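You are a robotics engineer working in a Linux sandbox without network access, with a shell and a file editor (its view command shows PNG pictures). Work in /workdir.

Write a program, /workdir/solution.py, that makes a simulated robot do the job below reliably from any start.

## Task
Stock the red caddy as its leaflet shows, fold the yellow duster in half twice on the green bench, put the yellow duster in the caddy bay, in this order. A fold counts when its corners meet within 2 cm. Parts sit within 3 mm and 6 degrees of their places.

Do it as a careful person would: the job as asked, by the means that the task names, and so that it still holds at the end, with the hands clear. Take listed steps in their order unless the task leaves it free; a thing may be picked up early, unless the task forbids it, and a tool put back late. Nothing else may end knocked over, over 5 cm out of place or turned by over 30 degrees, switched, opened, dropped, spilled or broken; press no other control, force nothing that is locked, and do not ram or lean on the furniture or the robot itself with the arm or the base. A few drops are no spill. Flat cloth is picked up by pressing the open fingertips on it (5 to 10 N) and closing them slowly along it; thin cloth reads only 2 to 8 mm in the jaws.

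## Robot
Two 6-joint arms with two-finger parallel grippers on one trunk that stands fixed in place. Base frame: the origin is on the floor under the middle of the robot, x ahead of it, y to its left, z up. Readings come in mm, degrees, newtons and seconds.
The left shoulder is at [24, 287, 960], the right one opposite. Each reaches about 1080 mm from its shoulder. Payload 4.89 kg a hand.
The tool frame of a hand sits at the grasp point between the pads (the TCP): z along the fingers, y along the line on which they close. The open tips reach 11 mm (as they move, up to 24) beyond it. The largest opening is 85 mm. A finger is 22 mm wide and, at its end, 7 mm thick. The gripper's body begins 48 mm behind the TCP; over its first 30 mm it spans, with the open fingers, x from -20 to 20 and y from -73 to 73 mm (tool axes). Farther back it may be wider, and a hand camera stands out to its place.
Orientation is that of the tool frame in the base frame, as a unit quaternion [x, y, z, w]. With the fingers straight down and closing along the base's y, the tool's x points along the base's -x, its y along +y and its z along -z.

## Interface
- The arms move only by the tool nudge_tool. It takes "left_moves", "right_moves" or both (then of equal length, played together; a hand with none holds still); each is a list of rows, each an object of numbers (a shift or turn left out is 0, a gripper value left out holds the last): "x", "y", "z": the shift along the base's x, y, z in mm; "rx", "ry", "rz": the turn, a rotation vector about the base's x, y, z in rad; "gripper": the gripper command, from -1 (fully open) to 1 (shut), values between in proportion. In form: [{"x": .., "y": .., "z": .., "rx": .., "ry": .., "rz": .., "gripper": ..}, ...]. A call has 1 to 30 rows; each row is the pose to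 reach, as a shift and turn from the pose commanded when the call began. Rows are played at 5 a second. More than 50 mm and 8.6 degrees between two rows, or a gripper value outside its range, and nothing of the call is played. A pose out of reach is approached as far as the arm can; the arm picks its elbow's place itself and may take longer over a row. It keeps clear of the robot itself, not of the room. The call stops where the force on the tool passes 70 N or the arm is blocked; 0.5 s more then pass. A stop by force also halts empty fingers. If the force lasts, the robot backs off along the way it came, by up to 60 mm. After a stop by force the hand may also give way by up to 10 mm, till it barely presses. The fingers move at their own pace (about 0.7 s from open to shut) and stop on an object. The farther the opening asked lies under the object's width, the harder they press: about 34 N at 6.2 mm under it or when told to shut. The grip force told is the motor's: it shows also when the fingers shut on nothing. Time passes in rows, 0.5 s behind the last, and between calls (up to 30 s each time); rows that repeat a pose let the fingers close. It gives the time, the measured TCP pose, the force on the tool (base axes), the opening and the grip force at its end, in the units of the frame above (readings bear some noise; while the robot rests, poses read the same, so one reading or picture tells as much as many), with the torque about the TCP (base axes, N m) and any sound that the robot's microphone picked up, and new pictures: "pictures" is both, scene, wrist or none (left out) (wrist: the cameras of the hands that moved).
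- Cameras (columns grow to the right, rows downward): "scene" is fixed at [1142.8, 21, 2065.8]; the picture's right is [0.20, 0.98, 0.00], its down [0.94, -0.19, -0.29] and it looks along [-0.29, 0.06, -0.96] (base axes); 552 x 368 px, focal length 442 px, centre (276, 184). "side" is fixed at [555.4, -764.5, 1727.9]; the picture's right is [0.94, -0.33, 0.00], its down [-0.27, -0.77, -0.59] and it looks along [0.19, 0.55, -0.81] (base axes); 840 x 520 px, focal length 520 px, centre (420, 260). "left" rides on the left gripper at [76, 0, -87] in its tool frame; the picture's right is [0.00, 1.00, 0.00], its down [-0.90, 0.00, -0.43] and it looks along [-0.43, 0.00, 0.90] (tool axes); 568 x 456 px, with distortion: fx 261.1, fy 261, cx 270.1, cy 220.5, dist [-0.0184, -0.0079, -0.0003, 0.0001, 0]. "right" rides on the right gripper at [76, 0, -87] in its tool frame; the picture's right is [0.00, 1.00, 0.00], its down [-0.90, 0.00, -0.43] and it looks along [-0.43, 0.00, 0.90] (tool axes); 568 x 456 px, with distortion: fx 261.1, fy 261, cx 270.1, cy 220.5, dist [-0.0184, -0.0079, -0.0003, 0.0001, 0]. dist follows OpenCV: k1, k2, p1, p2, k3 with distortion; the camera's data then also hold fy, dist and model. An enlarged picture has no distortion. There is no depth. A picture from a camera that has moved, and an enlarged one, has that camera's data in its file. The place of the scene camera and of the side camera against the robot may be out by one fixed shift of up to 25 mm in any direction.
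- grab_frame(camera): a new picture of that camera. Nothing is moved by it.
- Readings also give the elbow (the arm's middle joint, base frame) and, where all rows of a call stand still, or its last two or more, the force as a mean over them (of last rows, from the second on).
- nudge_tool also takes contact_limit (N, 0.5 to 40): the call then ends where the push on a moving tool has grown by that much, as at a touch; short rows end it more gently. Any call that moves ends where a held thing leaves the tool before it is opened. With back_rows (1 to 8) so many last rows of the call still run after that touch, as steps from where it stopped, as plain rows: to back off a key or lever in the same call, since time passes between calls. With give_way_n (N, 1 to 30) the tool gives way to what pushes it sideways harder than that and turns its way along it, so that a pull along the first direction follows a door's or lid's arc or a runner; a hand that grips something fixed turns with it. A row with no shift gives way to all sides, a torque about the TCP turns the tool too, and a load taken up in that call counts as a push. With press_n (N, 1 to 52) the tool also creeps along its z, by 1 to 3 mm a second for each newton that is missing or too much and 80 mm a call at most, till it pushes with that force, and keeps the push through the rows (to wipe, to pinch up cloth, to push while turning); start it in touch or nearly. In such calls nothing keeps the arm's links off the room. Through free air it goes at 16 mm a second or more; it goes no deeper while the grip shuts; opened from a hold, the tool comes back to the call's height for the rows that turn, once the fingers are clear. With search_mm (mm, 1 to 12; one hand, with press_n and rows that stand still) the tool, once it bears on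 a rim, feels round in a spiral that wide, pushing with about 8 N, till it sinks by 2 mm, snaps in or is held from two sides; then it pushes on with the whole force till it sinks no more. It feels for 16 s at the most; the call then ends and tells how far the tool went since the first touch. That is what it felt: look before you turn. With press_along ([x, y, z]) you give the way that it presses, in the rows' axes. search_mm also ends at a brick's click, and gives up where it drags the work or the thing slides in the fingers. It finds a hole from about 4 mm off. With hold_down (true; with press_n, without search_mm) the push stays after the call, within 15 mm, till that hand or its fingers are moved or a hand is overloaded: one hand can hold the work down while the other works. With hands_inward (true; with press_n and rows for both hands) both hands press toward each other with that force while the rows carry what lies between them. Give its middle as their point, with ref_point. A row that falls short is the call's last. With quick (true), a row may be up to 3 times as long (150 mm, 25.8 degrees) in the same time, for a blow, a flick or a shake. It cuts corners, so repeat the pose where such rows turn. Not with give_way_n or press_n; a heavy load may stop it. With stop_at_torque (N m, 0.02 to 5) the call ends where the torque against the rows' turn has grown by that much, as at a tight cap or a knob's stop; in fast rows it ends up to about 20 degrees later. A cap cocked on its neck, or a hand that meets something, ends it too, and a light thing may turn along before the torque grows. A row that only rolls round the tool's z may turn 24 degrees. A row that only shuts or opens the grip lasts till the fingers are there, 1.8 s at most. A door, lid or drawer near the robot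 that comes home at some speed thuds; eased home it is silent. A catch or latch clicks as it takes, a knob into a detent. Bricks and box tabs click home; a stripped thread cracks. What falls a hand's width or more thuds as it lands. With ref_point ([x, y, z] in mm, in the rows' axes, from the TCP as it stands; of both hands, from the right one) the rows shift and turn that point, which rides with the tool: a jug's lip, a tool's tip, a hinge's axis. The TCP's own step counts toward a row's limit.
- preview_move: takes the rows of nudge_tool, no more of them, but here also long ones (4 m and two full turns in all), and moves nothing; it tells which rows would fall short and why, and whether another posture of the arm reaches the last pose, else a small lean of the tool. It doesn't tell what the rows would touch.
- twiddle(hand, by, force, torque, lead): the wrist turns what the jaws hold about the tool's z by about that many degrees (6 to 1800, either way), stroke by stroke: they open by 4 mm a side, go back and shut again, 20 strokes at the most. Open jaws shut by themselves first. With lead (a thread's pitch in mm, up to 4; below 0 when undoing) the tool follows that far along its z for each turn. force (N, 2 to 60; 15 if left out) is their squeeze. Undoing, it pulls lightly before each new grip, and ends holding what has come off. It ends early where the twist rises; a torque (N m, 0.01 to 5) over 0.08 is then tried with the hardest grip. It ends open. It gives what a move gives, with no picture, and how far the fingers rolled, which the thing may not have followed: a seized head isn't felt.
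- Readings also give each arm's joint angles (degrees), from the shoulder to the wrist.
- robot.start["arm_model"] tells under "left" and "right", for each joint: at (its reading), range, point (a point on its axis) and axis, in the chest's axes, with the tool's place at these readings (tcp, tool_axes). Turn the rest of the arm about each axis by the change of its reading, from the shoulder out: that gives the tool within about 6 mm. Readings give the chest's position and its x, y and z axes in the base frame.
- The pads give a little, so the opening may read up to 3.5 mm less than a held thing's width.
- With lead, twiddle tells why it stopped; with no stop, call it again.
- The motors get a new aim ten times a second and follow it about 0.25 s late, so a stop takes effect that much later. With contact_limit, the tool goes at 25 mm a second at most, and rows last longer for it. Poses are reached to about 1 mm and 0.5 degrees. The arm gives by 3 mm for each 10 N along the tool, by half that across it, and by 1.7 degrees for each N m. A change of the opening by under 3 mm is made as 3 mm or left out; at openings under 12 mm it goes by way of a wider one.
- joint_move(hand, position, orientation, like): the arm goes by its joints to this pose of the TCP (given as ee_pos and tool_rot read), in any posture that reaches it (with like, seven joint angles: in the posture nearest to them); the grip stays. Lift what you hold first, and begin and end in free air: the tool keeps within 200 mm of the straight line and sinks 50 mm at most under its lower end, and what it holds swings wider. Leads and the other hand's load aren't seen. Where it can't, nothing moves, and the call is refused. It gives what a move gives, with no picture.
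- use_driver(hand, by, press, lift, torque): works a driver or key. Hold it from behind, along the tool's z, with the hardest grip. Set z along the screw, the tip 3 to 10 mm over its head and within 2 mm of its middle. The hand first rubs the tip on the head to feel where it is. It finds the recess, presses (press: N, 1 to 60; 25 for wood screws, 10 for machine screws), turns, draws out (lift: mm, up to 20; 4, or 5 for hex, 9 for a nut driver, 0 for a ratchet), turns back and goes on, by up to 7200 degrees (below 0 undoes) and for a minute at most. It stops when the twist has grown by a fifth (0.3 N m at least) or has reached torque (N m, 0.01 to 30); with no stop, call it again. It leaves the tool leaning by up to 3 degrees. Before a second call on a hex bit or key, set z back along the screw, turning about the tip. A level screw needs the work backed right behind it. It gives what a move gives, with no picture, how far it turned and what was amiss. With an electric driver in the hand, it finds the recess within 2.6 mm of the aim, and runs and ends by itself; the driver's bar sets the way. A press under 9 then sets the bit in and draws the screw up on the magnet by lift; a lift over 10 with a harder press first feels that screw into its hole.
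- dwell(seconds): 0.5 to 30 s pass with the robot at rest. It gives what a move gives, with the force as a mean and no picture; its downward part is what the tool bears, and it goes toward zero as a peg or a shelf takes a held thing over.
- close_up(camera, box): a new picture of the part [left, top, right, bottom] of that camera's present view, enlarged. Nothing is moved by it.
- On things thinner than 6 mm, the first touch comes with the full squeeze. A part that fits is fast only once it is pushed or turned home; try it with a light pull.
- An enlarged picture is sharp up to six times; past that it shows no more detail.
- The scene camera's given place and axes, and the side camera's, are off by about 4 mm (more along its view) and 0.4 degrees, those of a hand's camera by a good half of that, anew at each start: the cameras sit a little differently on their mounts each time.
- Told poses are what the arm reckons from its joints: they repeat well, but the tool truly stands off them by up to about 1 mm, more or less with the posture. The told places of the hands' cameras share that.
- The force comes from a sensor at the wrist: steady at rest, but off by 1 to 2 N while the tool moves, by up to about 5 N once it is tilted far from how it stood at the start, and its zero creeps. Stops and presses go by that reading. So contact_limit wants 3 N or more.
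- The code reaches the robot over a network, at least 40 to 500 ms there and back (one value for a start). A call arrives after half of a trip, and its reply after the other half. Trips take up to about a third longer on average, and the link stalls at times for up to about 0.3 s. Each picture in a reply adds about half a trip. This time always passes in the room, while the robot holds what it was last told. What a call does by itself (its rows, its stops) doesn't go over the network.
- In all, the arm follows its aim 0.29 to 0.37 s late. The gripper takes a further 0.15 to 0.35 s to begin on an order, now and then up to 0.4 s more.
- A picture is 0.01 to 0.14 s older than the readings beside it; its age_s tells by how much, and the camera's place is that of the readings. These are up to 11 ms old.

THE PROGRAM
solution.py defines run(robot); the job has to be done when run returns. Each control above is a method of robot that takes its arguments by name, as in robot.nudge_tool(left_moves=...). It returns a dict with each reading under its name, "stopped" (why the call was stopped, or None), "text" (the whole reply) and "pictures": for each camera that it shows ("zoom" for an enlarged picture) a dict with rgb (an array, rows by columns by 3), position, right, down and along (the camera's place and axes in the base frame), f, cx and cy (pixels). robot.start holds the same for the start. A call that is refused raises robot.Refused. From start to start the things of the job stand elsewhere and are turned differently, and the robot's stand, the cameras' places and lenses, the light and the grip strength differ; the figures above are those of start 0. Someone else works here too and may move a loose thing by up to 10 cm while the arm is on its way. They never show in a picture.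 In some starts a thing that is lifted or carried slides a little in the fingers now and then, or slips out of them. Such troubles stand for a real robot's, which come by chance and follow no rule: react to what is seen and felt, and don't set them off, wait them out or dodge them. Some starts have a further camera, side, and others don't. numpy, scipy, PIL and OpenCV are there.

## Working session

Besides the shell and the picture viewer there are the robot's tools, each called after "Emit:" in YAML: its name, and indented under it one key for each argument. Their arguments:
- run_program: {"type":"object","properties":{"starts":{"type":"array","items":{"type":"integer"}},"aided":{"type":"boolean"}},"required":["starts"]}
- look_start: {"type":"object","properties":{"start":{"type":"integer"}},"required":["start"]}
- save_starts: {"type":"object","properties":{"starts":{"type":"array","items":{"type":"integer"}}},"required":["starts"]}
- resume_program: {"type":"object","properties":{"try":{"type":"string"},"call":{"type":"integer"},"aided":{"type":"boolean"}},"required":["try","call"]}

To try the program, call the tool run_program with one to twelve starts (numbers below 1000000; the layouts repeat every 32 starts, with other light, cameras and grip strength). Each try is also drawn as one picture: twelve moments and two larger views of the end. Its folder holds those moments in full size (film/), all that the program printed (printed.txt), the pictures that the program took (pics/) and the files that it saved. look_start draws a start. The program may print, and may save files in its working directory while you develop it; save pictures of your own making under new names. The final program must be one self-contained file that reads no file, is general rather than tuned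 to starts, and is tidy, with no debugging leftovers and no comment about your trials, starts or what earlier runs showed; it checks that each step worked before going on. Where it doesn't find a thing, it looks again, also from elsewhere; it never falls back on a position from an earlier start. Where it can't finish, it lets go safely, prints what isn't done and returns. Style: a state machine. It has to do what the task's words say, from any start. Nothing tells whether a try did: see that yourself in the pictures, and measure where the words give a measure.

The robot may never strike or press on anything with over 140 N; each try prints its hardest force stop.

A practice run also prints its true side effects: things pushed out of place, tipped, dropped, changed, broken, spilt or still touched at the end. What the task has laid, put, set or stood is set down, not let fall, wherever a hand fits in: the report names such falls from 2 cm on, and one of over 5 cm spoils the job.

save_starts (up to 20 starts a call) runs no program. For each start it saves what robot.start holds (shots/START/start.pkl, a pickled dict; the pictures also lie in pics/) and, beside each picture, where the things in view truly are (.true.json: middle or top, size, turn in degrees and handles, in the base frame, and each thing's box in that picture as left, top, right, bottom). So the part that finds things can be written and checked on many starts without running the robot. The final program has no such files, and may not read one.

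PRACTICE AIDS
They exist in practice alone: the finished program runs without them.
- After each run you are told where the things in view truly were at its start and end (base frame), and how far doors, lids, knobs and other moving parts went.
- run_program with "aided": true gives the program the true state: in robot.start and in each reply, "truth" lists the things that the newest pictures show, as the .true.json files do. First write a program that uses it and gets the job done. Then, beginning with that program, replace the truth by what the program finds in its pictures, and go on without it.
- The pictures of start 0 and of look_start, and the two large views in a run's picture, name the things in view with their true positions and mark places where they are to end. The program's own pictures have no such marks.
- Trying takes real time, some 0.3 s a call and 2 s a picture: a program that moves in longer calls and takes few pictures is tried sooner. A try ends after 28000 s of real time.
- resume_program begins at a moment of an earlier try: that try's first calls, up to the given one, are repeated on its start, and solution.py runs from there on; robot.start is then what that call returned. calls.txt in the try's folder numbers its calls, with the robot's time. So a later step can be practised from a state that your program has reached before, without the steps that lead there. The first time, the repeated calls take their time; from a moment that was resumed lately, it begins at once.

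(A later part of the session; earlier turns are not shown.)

View /workdir/runs/004_start3/film.png

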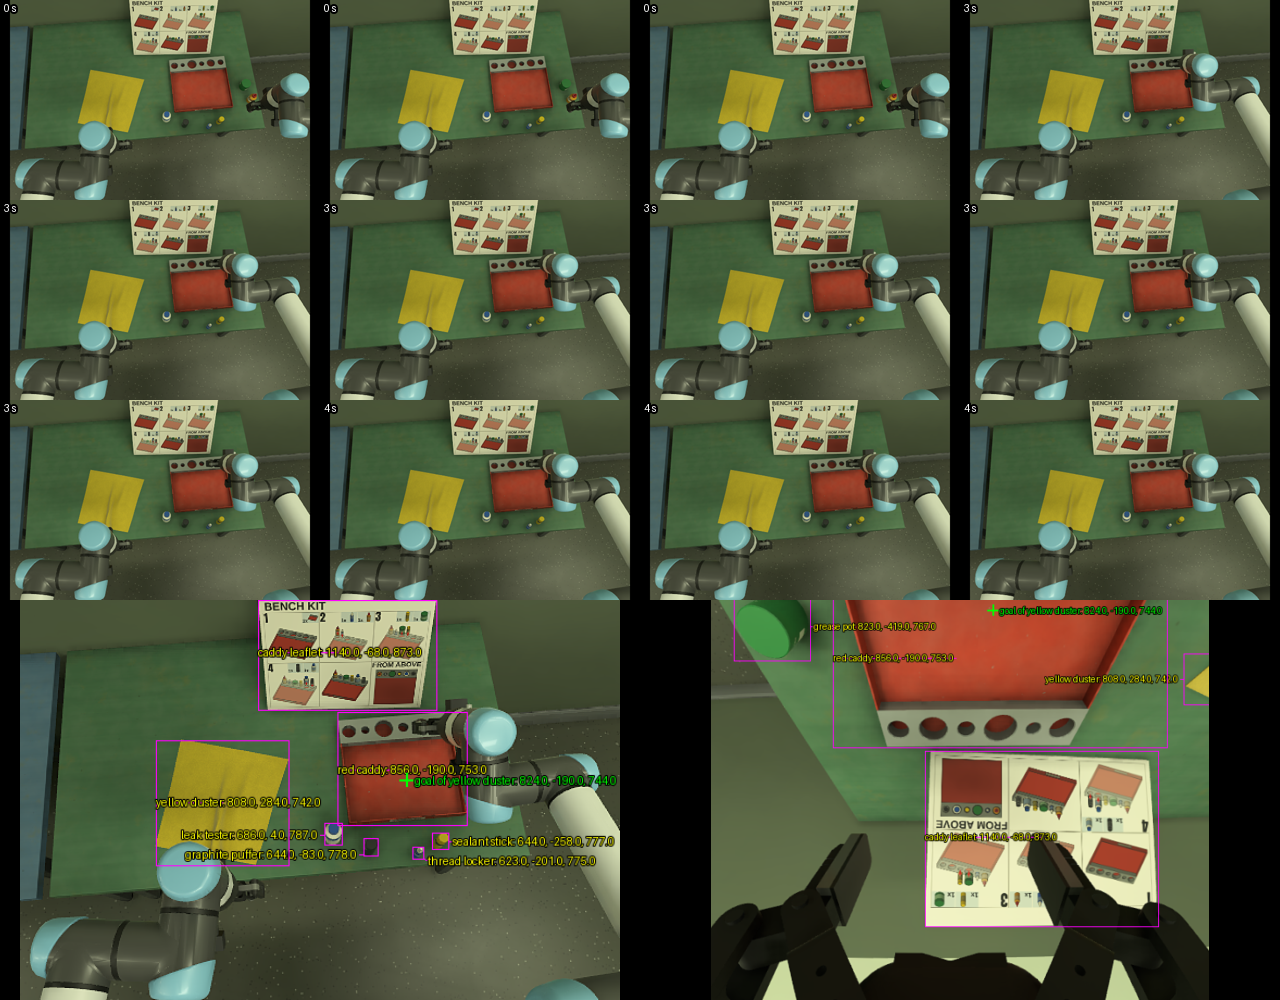

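```bash
cd /workdir; cat > solution.py <<'E'
import numpy as np, cv2
def proj(p,X):
    d=np.array(X)-p['position']
    return np.array([p['cx']+p['f']*(d@p['right'])/(d@p['along']),p['cy']+p['f']*(d@p['down'])/(d@p['along'])])
def run(robot):
    p0=np.array(robot.start['right_ee_pos'])
    tgt=np.array([880,-70,1080.])
    rows=[]
    for i in range(1,16):
        d=(tgt-p0)*i/15
        rows.append(dict(x=d[0],y=d[1],z=d[2],ry=-1.05*i/15))
    r=robot.nudge_tool(right_moves=rows,pictures='both'); print(r['text'][:10])
    p=r['pictures']['right']
    for z,x in ((800,1085),(910,1160)):
      for y in (-205,-68,70):
        c=proj(p,[x,y,z])
        r=robot.close_up(camera='right',box=[int(c[0]-60),int(c[1]-48),int(c[0]+60),int(c[1]+48)])
E
```

```text
(no output)
```

Emit:
run_program:
  starts: [3]

```text
start 3: the program crashed; ended at 4 s after 2 calls; force stops 0; side effects: none; picture: runs/005_start3/film.png
truly, at the start (base frame, mm): oil dropper middle [745.0, -437.0, 791.0], turned 178.0 degrees; thread locker middle [623.0, -201.0, 775.0], turned 165.0 degrees; grease pot middle [823.0, -419.0, 767.0], turned 32.0 degrees; sealant stick middle [644.0, -258.0, 777.0], turned -150.0 degrees; leak tester middle [686.0, 4.0, 787.0], turned -146.0 degrees; graphite puffer middle [644.0, -83.0, 778.0], turned 92.0 degrees; yellow duster middle [808.0, 284.0, 742.0], its own corners [[701.0, 452.0, 741.0], [632.0, 202.0, 741.0], [908.0, 101.0, 741.0], [990.0, 386.0, 741.0]], 94% lying open; green bench top [946.0, 110.0, 740.0], turned -90.0 degrees; caddy bay top [824.0, -190.0, 744.0], turned -90.0 degrees; red caddy middle [856.0, -190.0, 753.0], turned -90.0 degrees
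truly, at the end (base frame, mm): oil dropper middle [745.0, -437.0, 791.0], turned 178.0 degrees; thread locker middle [623.0, -201.0, 775.0], turned 165.0 degrees; grease pot middle [823.0, -419.0, 767.0], turned 32.0 degrees; sealant stick middle [644.0, -258.0, 777.0], turned -150.0 degrees; leak tester middle [686.0, 4.0, 787.0], turned -146.0 degrees; graphite puffer middle [644.0, -83.0, 778.0], turned 92.0 degrees; yellow duster middle [808.0, 284.0, 742.0], its own corners [[701.0, 452.0, 741.0], [632.0, 202.0, 741.0], [908.0, 101.0, 741.0], [990.0, 386.0, 741.0]], 94% lying open; green bench top [946.0, 110.0, 740.0], turned -90.0 degrees; caddy bay top [824.0, -190.0, 744.0], turned -90.0 degrees; red caddy middle [856.0, -190.0, 753.0], turned -90.0 degrees; caddy leaflet middle [1140.0, -68.0, 873.0], turned -94.0 degrees
clock: 3.7
Traceback (most recent call last):
  File "solution.py", line 17, in run
    r=robot.close_up(camera='right',box=[int(c[0]-60),int(c[1]-48),int(c[0]+60),int(c[1]+48)])
Refused: -8 is not a number from 0 to 456
```

View /workdir/runs/005_start3/pics/001_right.png

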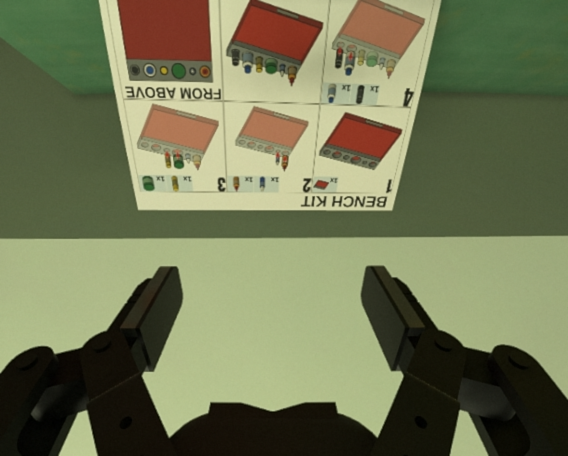

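```bash
cd /workdir; sed -i 's/ry=-1.05/ry=-0.8/; s/880,-70,1080/900,-70,1030/' solution.py; sed -i 's/box=\[int(c\[0\]-60),int(c\[1\]-48),int(c\[0\]+60),int(c\[1\]+48)\]/box=[int(c[0]-60),max(0,int(c[1]-52)),int(c[0]+60),int(c[1]+52)]/' solution.py
```

```text
(no output)
```

Emit:
run_program:
  starts: [3]
  aided: true

```text
start 3: the program ran to its end; ended at 5 s after 7 calls; force stops 0; side effects: none; picture: runs/006_start3/film.png
truly, at the start (base frame, mm): oil dropper middle [745.0, -437.0, 791.0], turned 178.0 degrees; thread locker middle [623.0, -201.0, 775.0], turned 165.0 degrees; grease pot middle [823.0, -419.0, 767.0], turned 32.0 degrees; sealant stick middle [644.0, -258.0, 777.0], turned -150.0 degrees; leak tester middle [686.0, 4.0, 787.0], turned -146.0 degrees; graphite puffer middle [644.0, -83.0, 778.0], turned 92.0 degrees; yellow duster middle [808.0, 284.0, 742.0], its own corners [[701.0, 452.0, 741.0], [632.0, 202.0, 741.0], [908.0, 101.0, 741.0], [990.0, 386.0, 741.0]], 94% lying open; green bench top [946.0, 110.0, 740.0], turned -90.0 degrees; caddy bay top [824.0, -190.0, 744.0], turned -90.0 degrees; red caddy middle [856.0, -190.0, 753.0], turned -90.0 degrees
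truly, at the end (base frame, mm): oil dropper middle [745.0, -437.0, 791.0], turned 178.0 degrees; thread locker middle [623.0, -201.0, 775.0], turned 165.0 degrees; grease pot middle [823.0, -419.0, 767.0], turned 32.0 degrees; sealant stick middle [644.0, -258.0, 777.0], turned -150.0 degrees; leak tester middle [686.0, 4.0, 787.0], turned -146.0 degrees; graphite puffer middle [644.0, -83.0, 778.0], turned 92.0 degrees; yellow duster middle [808.0, 284.0, 742.0], its own corners [[701.0, 452.0, 741.0], [632.0, 202.0, 741.0], [908.0, 101.0, 741.0], [990.0, 386.0, 741.0]], 94% lying open; green bench top [946.0, 110.0, 740.0], turned -90.0 degrees; caddy bay top [824.0, -190.0, 744.0], turned -90.0 degrees; red caddy middle [856.0, -190.0, 753.0], turned -90.0 degrees; caddy leaflet middle [1140.0, -68.0, 873.0], turned -94.0 degrees
clock: 3.9
```

```bash
cd /workdir; mkdir -p tools; cat > tools/mont.py <<'E'
import cv2, numpy as np, sys
def mont(ims,cols):
    h=max(i.shape[0] for i in ims); w=max(i.shape[1] for i in ims)
    rows=(len(ims)+cols-1)//cols
    o=np.zeros((rows*h,cols*w,3),np.uint8)
    for k,i in enumerate(ims):
        o[k//cols*h:k//cols*h+i.shape[0],k%cols*w:k%cols*w+i.shape[1]]=i
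    return o
if __name__=='__main__':
    out,cols,scale=sys.argv[1],int(sys.argv[2]),float(sys.argv[3])
    ims=[]
    for f in sys.argv[4:]:
        i=cv2.imread(f); i=cv2.resize(i,None,fx=scale,fy=scale,interpolation=cv2.INTER_AREA if scale<1 else cv2.INTER_CUBIC)
        cv2.putText(i,f.split('/')[-1][:-4],(4,14),0,0.45,(0,0,255),1); ims.append(i)
    cv2.imwrite(out,mont(ims,cols))
E
python3 -c "
import sys; sys.path.insert(0,'tools')
from mont import *
ims=[cv2.imread(f'runs/006_start3/pics/00{i}_zoom.png')[::-1,::-1] for i in range(7,1,-1)]
cv2.imwrite('/tmp/a.png',mont(ims,3))"
```

```text
(no output)
```

View /tmp/a.png

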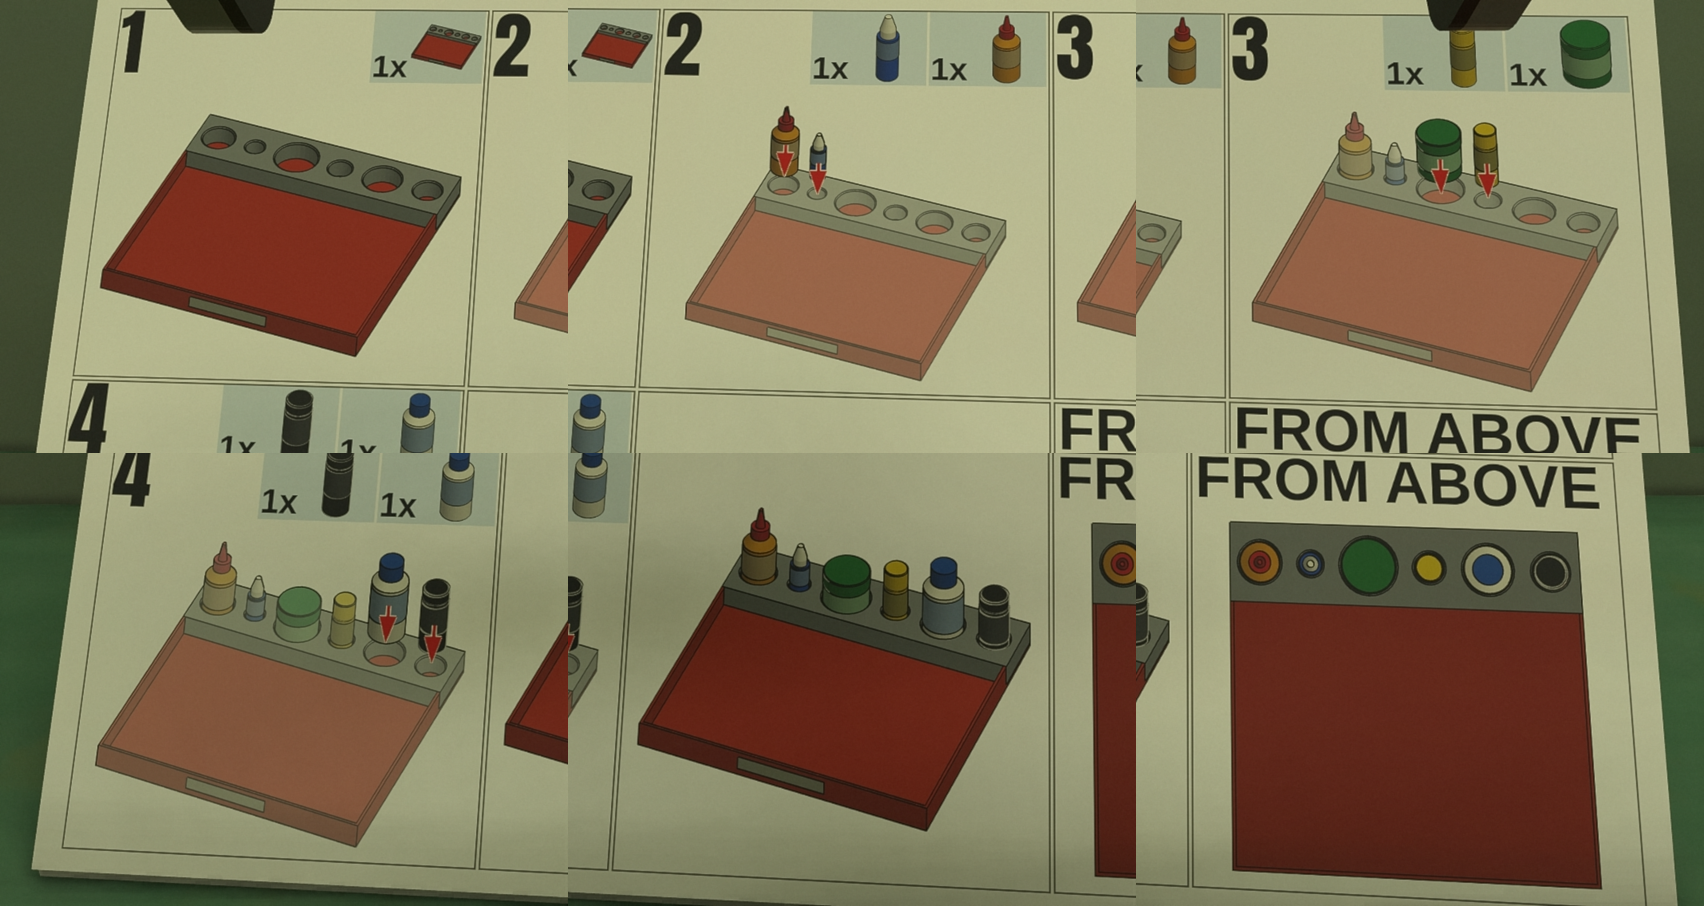

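```bash
cd /workdir; cat > tools/common.py <<'E'
import pickle, cv2, numpy as np, json, sys, glob, os
from mont import mont
def load(s):
    d=pickle.load(open(f'/workdir/shots/{s}/start.pkl','rb'))
    T={}
    for f in glob.glob(f'/workdir/shots/{s}/pics/*.true.json'):
        for t in json.load(open(f))['things']: T[t['name']]=t
    return d,T
def loadpic(f):
    p=json.load(open(f[:-4]+'.json'))
    for k in ('position','right','down','along','dist'):
        if k in p: p[k]=np.array(p[k],float)
    p['rgb']=cv2.imread(f)[...,::-1].copy()
    return p
def proj(p,X):
    d=np.asarray(X,float)-p['position']
    z=d@p['along']; x=d@p['right']/z; y=d@p['down']/z
    if 'dist' in p:
        k1,k2,p1,p2,k3=p['dist']; r2=x*x+y*y; g=1+k1*r2+k2*r2*r2+k3*r2**3
        x,y=x*g+2*p1*x*y+p2*(r2+2*x*x),y*g+p1*(r2+2*y*y)+2*p2*x*y
    return np.stack([p['cx']+p['f']*x,p['cy']+p.get('fy',p['f'])*y],-1)
def rect(p,x0,x1,y0,y1,z,s=1):
    xs=np.arange(x1,x0,-1/s); ys=np.arange(y1,y0,-1/s)
    X=np.stack(np.broadcast_arrays(xs[:,None],ys[None,:],z),-1)
    uv=(proj(p,X)-0.5).astype(np.float32)
    return cv2.remap(p['rgb'],uv[...,0],uv[...,1],cv2.INTER_CUBIC)
E
cd tools; python3 -c "
from common import *
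ims=[];ims2=[]
for s in range(22):
    d,T=load(s); b=T['caddy bay']['top']; c=np.array(T['yellow duster']['own_corners'])[:,:2]
    print(s,b,T['caddy bay']['yaw'],T['green bench']['top'],T.get('caddy leaflet',{}).get('centre'),T.get('caddy leaflet',{}).get('yaw'),list(d['pictures']),c.tolist(),np.round(np.linalg.norm(c-np.roll(c,-1,0),axis=1)), np.round(np.degrees(np.arctan2(*(c[2]-c[3])[::-1]))))
    i=rect(d['pictures']['scene'],b[0]+60,b[0]+560,b[1]-330,b[1]+400,766,0.55)[...,::-1].copy(); cv2.putText(i,str(s),(5,25),0,0.9,(0,0,255),2); ims.append(i)
cv2.imwrite('/tmp/a.png',mont(ims,4))
"
```

```text
0 [824.0, -240.0, 744.0] -90.0 [946.0, 60.0, 740.0] None None ['scene', 'right', 'left', 'side'] [[649.0, 293.0], [727.0, 46.0], [1013.0, 112.0], [927.0, 395.0]] [259. 294. 296. 296.] -73.0
1 [824.0, -290.0, 744.0] -90.0 [946.0, 10.0, 740.0] None None ['scene', 'right', 'left', 'side'] [[628.0, 260.0], [697.0, 11.0], [986.0, 66.0], [909.0, 352.0]] [258. 294. 296. 296.] -75.0
2 [874.0, -240.0, 744.0] -90.0 [996.0, 60.0, 740.0] None None ['scene', 'right', 'left', 'side'] [[687.0, 328.0], [719.0, 71.0], [1013.0, 85.0], [978.0, 378.0]] [259. 294. 295. 295.] -83.0
3 [824.0, -190.0, 744.0] -90.0 [946.0, 110.0, 740.0] None None ['scene', 'right', 'left', 'side'] [[701.0, 452.0], [632.0, 202.0], [908.0, 101.0], [990.0, 386.0]] [259. 294. 297. 296.] -106.0
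4 [874.0, -190.0, 744.0] -90.0 [996.0, 110.0, 740.0] None None ['scene', 'right', 'left', 'side'] [[742.0, 446.0], [676.0, 196.0], [954.0, 99.0], [1031.0, 384.0]] [259. 294. 295. 296.] -105.0
5 [823.0, -140.0, 744.0] -90.0 [946.0, 160.0, 740.0] None None ['scene', 'right', 'left', 'side'] [[655.0, 407.0], [721.0, 157.0], [1011.0, 209.0], [937.0, 495.0]] [259. 295. 295. 295.] -75.0
6 [823.0, -190.0, 744.0] -90.0 [946.0, 110.0, 740.0] None None ['scene', 'right', 'left', 'side'] [[687.0, 395.0], [678.0, 136.0], [970.0, 103.0], [983.0, 398.0]] [259. 294. 295. 296.] -93.0
7 [823.0, -190.0, 744.0] -90.0 [946.0, 110.0, 740.0] None None ['scene', 'right', 'left', 'side'] [[671.0, 399.0], [690.0, 140.0], [984.0, 139.0], [964.0, 434.0]] [260. 294. 296. 295.] -86.0
8 [824.0, -240.0, 744.0] -90.0 [946.0, 60.0, 740.0] None None ['scene', 'right', 'left', 'side'] [[636.0, 289.0], [729.0, 47.0], [1011.0, 130.0], [907.0, 407.0]] [259. 294. 296. 296.] -69.0
9 [823.0, -190.0, 744.0] -90.0 [946.0, 110.0, 740.0] None None ['scene', 'right', 'left', 'side'] [[704.0, 341.0], [713.0, 82.0], [1007.0, 69.0], [998.0, 365.0]] [259. 294. 296. 295.] -88.0
10 [823.0, -90.0, 744.0] -90.0 [946.0, 210.0, 740.0] None None ['scene', 'right', 'left', 'side'] [[620.0, 426.0], [708.0, 182.0], [992.0, 260.0], [893.0, 539.0]] [259. 295. 296. 295.] -70.0
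11 [823.0, -190.0, 744.0] -90.0 [946.0, 110.0, 740.0] [1141.0, -252.0, 873.0] -98.0 ['scene', 'right', 'left', 'side'] [[627.0, 345.0], [696.0, 95.0], [985.0, 151.0], [908.0, 437.0]] [259. 294. 296. 296.] -75.0
12 [823.0, -190.0, 744.0] -90.0 [946.0, 110.0, 740.0] None None ['scene', 'right', 'left', 'side'] [[652.0, 326.0], [673.0, 69.0], [966.0, 69.0], [945.0, 364.0]] [258. 293. 296. 295.] -86.0
13 [823.0, -190.0, 744.0] -90.0 [946.0, 110.0, 740.0] None None ['scene', 'right', 'left', 'side'] [[630.0, 374.0], [684.0, 121.0], [975.0, 160.0], [916.0, 449.0]] [259. 294. 295. 296.] -78.0
14 [823.0, -290.0, 744.0] -90.0 [946.0, 10.0, 740.0] None None ['scene', 'right', 'left', 'side'] [[636.0, 252.0], [675.0, -4.0], [968.0, 18.0], [926.0, 310.0]] [259. 294. 295. 296.] -82.0
15 [823.0, -90.0, 744.0] -90.0 [946.0, 210.0, 740.0] None None ['scene', 'right', 'left', 'side'] [[657.0, 470.0], [685.0, 213.0], [979.0, 221.0], [949.0, 516.0]] [259. 294. 297. 296.] -84.0
16 [823.0, -140.0, 744.0] -90.0 [946.0, 160.0, 740.0] None None ['scene', 'right', 'left', 'side'] [[618.0, 421.0], [694.0, 174.0], [981.0, 238.0], [896.0, 522.0]] [258. 294. 296. 296.] -73.0
17 [823.0, -140.0, 744.0] -90.0 [946.0, 160.0, 740.0] None None ['scene', 'right', 'left', 'side'] [[616.0, 424.0], [628.0, 166.0], [922.0, 156.0], [911.0, 451.0]] [258. 294. 295. 296.] -88.0
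18 [824.0, -190.0, 744.0] -90.0 [946.0, 110.0, 740.0] None None ['scene', 'right', 'left', 'side'] [[652.0, 395.0], [676.0, 137.0], [970.0, 141.0], [945.0, 436.0]] [259. 294. 296. 296.] -85.0
19 [873.0, -140.0, 744.0] -90.0 [996.0, 160.0, 740.0] None None ['scene', 'right', 'left', 'side'] [[702.0, 380.0], [783.0, 134.0], [1069.0, 204.0], [978.0, 486.0]] [259. 294. 296. 296.] -72.0
20 [823.0, -140.0, 744.0] -90.0 [946.0, 160.0, 740.0] None None ['scene', 'right', 'left', 'side'] [[696.0, 412.0], [728.0, 155.0], [1022.0, 168.0], [988.0, 461.0]] [259. 294. 295. 296.] -83.0
21 [824.0, -290.0, 744.0] -90.0 [946.0, 10.0, 740.0] None None ['scene', 'right', 'left', 'side'] [[699.0, 284.0], [685.0, 26.0], [976.0, -13.0], [994.0, 282.0]] [258. 294. 296. 295.] -93.0
```

View /tmp/a.png

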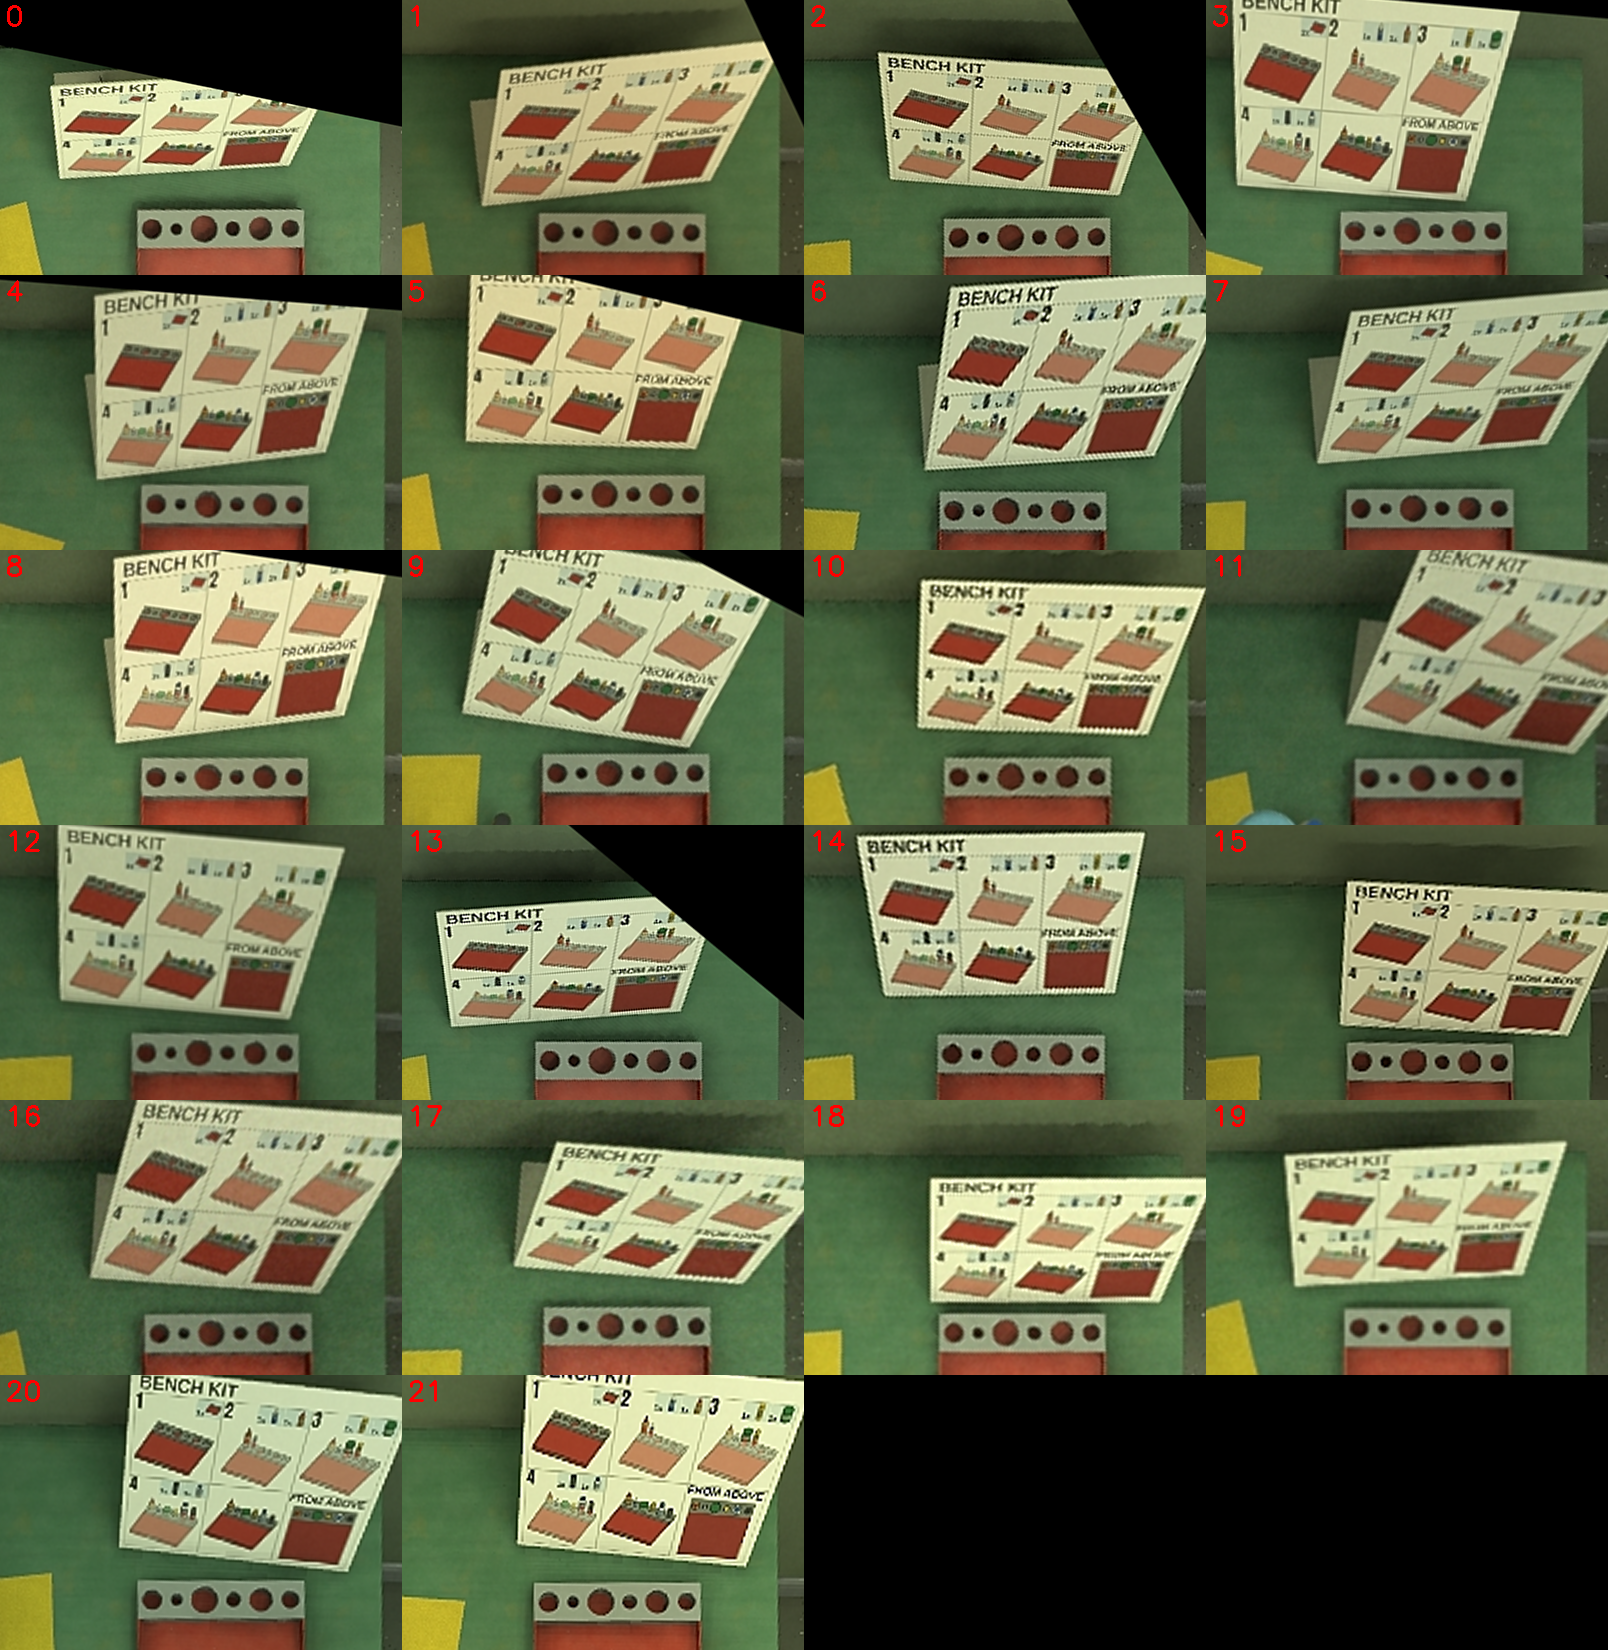

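```bash
cd /workdir; mkdir -p exp; cat > exp/lib.py <<'E'
import numpy as np, cv2, time
from scipy.spatial.transform import Rotation as Rot
np.set_printoptions(precision=1, suppress=True, linewidth=200)
A=np.array
BZ=740.
def proj(p,X):
    d=np.asarray(X,float)-p['position']
    z=d@p['along']; x=d@p['right']/z; y=d@p['down']/z
    if 'dist' in p:
        k1,k2,p1,p2,k3=p['dist']; r2=x*x+y*y; g=1+k1*r2+k2*r2*r2+k3*r2**3
        x,y=x*g+2*p1*x*y+p2*(r2+2*x*x),y*g+p1*(r2+2*y*y)+2*p2*x*y
    return np.stack([p['cx']+p['f']*x,p['cy']+p.get('fy',p['f'])*y],-1)
DOWN=Rot.from_quat([0,1,0,0])
def ori(yaw=0,pitch=0,roll=0):
    return Rot.from_euler('z',yaw,degrees=True)*Rot.from_euler('y',-pitch,degrees=True)*Rot.from_euler('x',roll,degrees=True)*DOWN
def gcmd(w): return float(np.clip(1-2*w/85,-1,1))
class Bot:
    def __init__(s,robot):
        s.r=robot; s.last=robot.start; s.truth={}; s.upd(robot.start); s.n=0
        s.w={h:s.width(h) for h in ('left','right')}
    def upd(s,r):
        if 'left_ee_pos' in r: s.last=r
        for t in r.get('truth') or []: s.truth[t['name']]=t
        for c,p in (r.get('pictures') or {}).items(): setattr(s,'pic_'+c,p)
        return r
    def pos(s,h): return A(s.last[h+'_ee_pos'],float)
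    def rot(s,h): return Rot.from_quat(s.last[h+'_tool_rot'])
    def width(s,h): return s.last[h+'_grip_width']
    def force(s,h): return A(s.last[h+'_force'])
    def st(s,h,tag=''):
        print(tag,h,'t',s.last['clock'],'pos',s.pos(h),'F',s.force(h),'w',s.width(h),'gf',s.last[h+'_grip_force'],'stop',s.last['stopped'])
    def go(s,step=45,dstep=8,hold=0,**kw):
        # kw: left=[(pos,rot,width)...]
        hs=[h for h in ('left','right') if kw.get(h)]
        way={h:kw.pop(h) for h in hs}; kw.pop('left',None); kw.pop('right',None)
        cur={h:(s.pos(h),s.rot(h),None) for h in hs}; rows={h:[] for h in hs}; base=dict(cur)
        for i in range(len(way[hs[0]])):
            nx={}
            for h in hs:
                p,R,w=(list(way[h][i])+[None,None])[:3]
                nx[h]=(cur[h][0] if p is None else A(p,float),cur[h][1] if R is None else R,w)
            n=max(1,*[int(np.ceil(max(np.linalg.norm(nx[h][0]-cur[h][0])/step,np.degrees((nx[h][1]*cur[h][1].inv()).magnitude())/dstep))) for h in hs])
            for h in hs:
                rv=(nx[h][1]*cur[h][1].inv()).as_rotvec()
                for k in range(1,n+1):
                    rows[h].append((cur[h][0]+(nx[h][0]-cur[h][0])*k/n,Rot.from_rotvec(rv*k/n)*cur[h][1],nx[h][2]))
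            cur=nx
        for h in hs: rows[h]+= [rows[h][-1]]*hold
        N=len(rows[hs[0]]); pics=kw.pop('pictures',None)
        for a in range(0,N,30):
            args={}
            for h in hs:
                out=[]
                for p,R,w in rows[h][a:a+30]:
                    d=p-base[h][0]; rv=(R*base[h][1].inv()).as_rotvec()
                    row=dict(x=d[0],y=d[1],z=d[2],rx=rv[0],ry=rv[1],rz=rv[2])
                    if w is not None: row['gripper']=gcmd(w)
                    out.append({k:float(v) for k,v in row.items()})
                args[h+'_moves']=out; base[h]=rows[h][a:a+30][-1]
            if pics and a+30>=N: args['pictures']=pics
            r=s.upd(s.r.nudge_tool(**args,**kw))
            if r['stopped']: print('   stopped:',r['stopped']); break
        return r
    def raw(s,**kw): return s.upd(s.r.nudge_tool(**kw))
    def zoom(s,cam,X,half):
        p=getattr(s,'pic_'+cam,None) or s.upd(s.r.grab_frame(camera=cam))['pictures'][cam]
        c=proj(p,X); H,W=p['rgb'].shape[:2]; hw=half*p['f']/np.linalg.norm(A(X)-p['position']); hh=hw*H/W
        c=np.clip(c,[hw,hh],[W-hw,H-hh])
        return s.upd(s.r.close_up(camera=cam,box=[int(c[0]-hw),int(c[1]-hh),int(c[0]+hw),int(c[1]+hh)]))['pictures']['zoom']
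    def cor(s,tag=''):
        t=s.truth.get('yellow duster'); c=A(t['own_corners'])
        D=lambda i,j: round(float(np.linalg.norm(c[i]-c[j])))
        print(tag,'corners',c.tolist(),'top',t['top_z'],'d01,12,23,30,02,13',D(0,1),D(1,2),D(2,3),D(3,0),D(0,2),D(1,3),{k:v for k,v in t.items() if k not in('name','corners','own_corners','top_z','box','centre')})
        return c
def unit(v): v=A(v,float); return v/np.linalg.norm(v)
E
cat > exp/e1.py <<'E'
def run(robot):
    b=Bot(robot); c=b.cor(); t0=time.time()
    u=unit(c[2]-c[1]); v=unit(c[0]-c[1])
    b.zoom('side',(c[0]+c[1])/2,200)
    P=c[1]+u*25+v*15
    R=ori(90+np.degrees(np.arctan2(u[1],u[0]))-180)
    b.go(left=[((P[0],P[1],900),R,40)],pictures='wrist'); b.st('left'); print(time.time()-t0)
    b.go(left=[((P[0],P[1],775),R,40)]); b.st('left')
    b.go(left=[((P[0],P[1],750),R,40)],contact_limit=4,step=4,pictures='wrist'); b.st('left'); print(b.last['text'])
    b.zoom('side',P,120)
    r=b.raw(left_moves=[dict(gripper=gcmd(w)) for w in [40,40,40]+list(np.linspace(40,0,11))+[0,0]],press_n=7,pictures='wrist'); b.st('left'); print(r['text'])
    b.zoom('side',P,120); print(time.time()-t0)
    b.go(left=[(b.pos('left')+[0,0,40],)],step=10,pictures='wrist'); b.st('left')
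    b.zoom('side',P,120); b.cor()
    b.go(left=[(b.pos('left')+[30,0,80],)],step=15,pictures='wrist'); b.st('left')
    b.zoom('side',P,200); b.cor(); print(time.time()-t0)
E
cat > mk <<'E'
#!/bin/bash
cd /workdir; cat exp/lib.py "$@" > solution.py
E
chmod +x mk; ./mk exp/e1.py
```

```text
(no output)
```

Emit:
run_program:
  starts: [7]
  aided: true

```text
start 7: the program ran to its end; ended at 21 s after 11 calls; force stops 0; side effects: duster is still touched; picture: runs/007_start7/film.png
truly, at the start (base frame, mm): oil dropper middle [682.0, -394.0, 791.0], turned 53.0 degrees; thread locker middle [803.0, -400.0, 775.0], turned -12.0 degrees; grease pot middle [644.0, -156.0, 767.0], turned -156.0 degrees; sealant stick middle [668.0, -246.0, 777.0], turned -62.0 degrees; leak tester middle [710.0, 5.0, 787.0], turned -36.0 degrees; graphite puffer middle [632.0, -39.0, 778.0], turned 117.0 degrees; yellow duster middle [828.0, 277.0, 742.0], its own corners [[671.0, 399.0, 741.0], [690.0, 140.0, 741.0], [984.0, 139.0, 741.0], [964.0, 434.0, 741.0]], 94% lying open; green bench top [946.0, 110.0, 740.0], turned -90.0 degrees; caddy bay top [823.0, -190.0, 744.0], turned -90.0 degrees
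truly, at the end (base frame, mm): oil dropper middle [682.0, -394.0, 791.0], turned 53.0 degrees; thread locker middle [803.0, -400.0, 775.0], turned -12.0 degrees; grease pot middle [644.0, -156.0, 767.0], turned -156.0 degrees; sealant stick middle [668.0, -246.0, 777.0], turned -62.0 degrees; leak tester middle [710.0, 5.0, 787.0], turned -36.0 degrees; graphite puffer middle [632.0, -39.0, 778.0], turned 117.0 degrees; yellow duster middle [818.0, 262.0, 765.0], its own corners [[661.0, 371.0, 741.0], [737.0, 140.0, 844.0], [948.0, 117.0, 741.0], [956.0, 415.0, 741.0]], 82% lying open; green bench top [946.0, 110.0, 740.0], turned -90.0 degrees; caddy bay top [823.0, -190.0, 744.0], turned -90.0 degrees; red caddy middle [856.0, -190.0, 753.0], turned -90.0 degrees
): the force on the tool changed by as much as was asked; the commanded pose now lies on the row's line, as far along as the tool got
clock: 6.7
left_ee_pos: [714.0, 155.0, 764.6]
left_tool_rot: [0.708, 0.707, 0.002, -0.001]
left_force: [0.7, 0.2, 1.6]
left_wrist_torque: [0.0, 0.13, 0.0]
left_grip_width: 40.0
left_grip_force: 0.0
left_joint angles: [11.2, 44.4, 0.0, 86.7, 131.1, 90.2, -78.9]
left_elbow: [350.1, 356.0, 1264.0]
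right_ee_pos: [503.1, -247.0, 1046.9]
right_tool_rot: [0.001, 1.0, 0.0, -0.001]
right_force: [0.0, -0.1, 0.0]
right_wrist_torque: [0.02, 0.0, 0.0]
right_grip_width: 85.1
right_grip_force: 0.1
right_joint angles: [5.0, -3.2, 0.0, 107.3, 104.0, 89.9, 5.0]
right_elbow: [36.1, -415.0, 1384.0]
left joints allow a turn about the tool's z of: [90.0, -250.0]
chest position: [0.1, 0.1, 959.9]
chest axes: [[1.0, 0.0, 0.0], [0.0, 1.0, 0.0], [0.0, 0.0, 1.0]]
stopped in row 5 (left hand): the force on the tool changed by as much as was asked; the commanded pose now lies on the row's line, as far along as the tool got
 left t 16.2 pos [714.5 154.8 766. ] F [1.5 0.3 5.9] w 2.8 gf 9.7 stop None
clock: 16.2
left_ee_pos: [714.5, 154.8, 766.0]
left_tool_rot: [0.707, 0.707, 0.001, 0.001]
left_force: [1.5, 0.3, 5.9]
left_mean force: [0.17, 0.04, 6.99]
left_wrist_torque: [-0.02, -0.07, -0.01]
left_grip_width: 2.8
left_grip_force: 9.7
left_joint angles: [11.1, 44.3, 0.0, 86.6, 131.0, 90.0, -78.9]
left_elbow: [350.1, 356.0, 1264.0]
right_ee_pos: [503.0, -247.0, 1046.9]
right_tool_rot: [0.001, 1.0, 0.001, -0.001]
right_force: [0.0, -0.1, 0.0]
right_mean force: [-0.09, -0.07, 0.03]
right_wrist_torque: [0.03, 0.01, 0.01]
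right_grip_width: 85.1
right_grip_force: 0.1
right_joint angles: [5.0, -3.2, 0.0, 107.3, 104.0, 89.9, 5.0]
right_elbow: [36.1, -415.0, 1384.0]
left joints allow a turn about the tool's z of: [90.0, -250.0]
chest position: [0.0, 0.1, 959.9]
chest axes: [[1.0, 0.0, 0.0001], [0.0, 1.0, 0.0], [-0.0001, 0.0, 1.0]]
35.49454665184021
 left t 18.2 pos [713.9 154.7 802.5] F [ 0.6  0.1 -0.2] w 2.8 gf 9.5 stop None
 corners [[671.0, 409.0, 741.0], [706.0, 140.0, 764.0], [961.0, 124.0, 741.0], [965.0, 422.0, 741.0]] top 792.0 d01,12,23,30,02,13 272 257 298 294 407 384 {'lies_open': 0.92}
 left t 20.6 pos [743.9 155.4 882.7] F [-0.5  0.1 -1.1] w 2.8 gf 9.9 stop None
 corners [[661.0, 372.0, 741.0], [737.0, 140.0, 844.0], [948.0, 117.0, 741.0], [956.0, 415.0, 741.0]] top 872.0 d01,12,23,30,02,13 265 236 298 298 384 366 {'lies_open': 0.82}
46.600191593170166
```

```bash
cd /workdir; ls runs/007_start7/pics/*.png; python3 tools/mont.py /tmp/a.png 3 0.7 runs/007_start7/pics/*zoom.png runs/007_start7/pics/00[2-9]_left.png  runs/007_start7/pics/01*_left.png
```

```text
runs/007_start7/pics/000_left.png
runs/007_start7/pics/000_right.png
runs/007_start7/pics/000_scene.png
runs/007_start7/pics/000_side.png
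runs/007_start7/pics/001_zoom.png
runs/007_start7/pics/002_left.png
runs/007_start7/pics/004_left.png
runs/007_start7/pics/006_zoom.png
runs/007_start7/pics/007_left.png
runs/007_start7/pics/009_zoom.png
runs/007_start7/pics/010_left.png
runs/007_start7/pics/011_zoom.png
runs/007_start7/pics/012_left.png
runs/007_start7/pics/013_zoom.png
```

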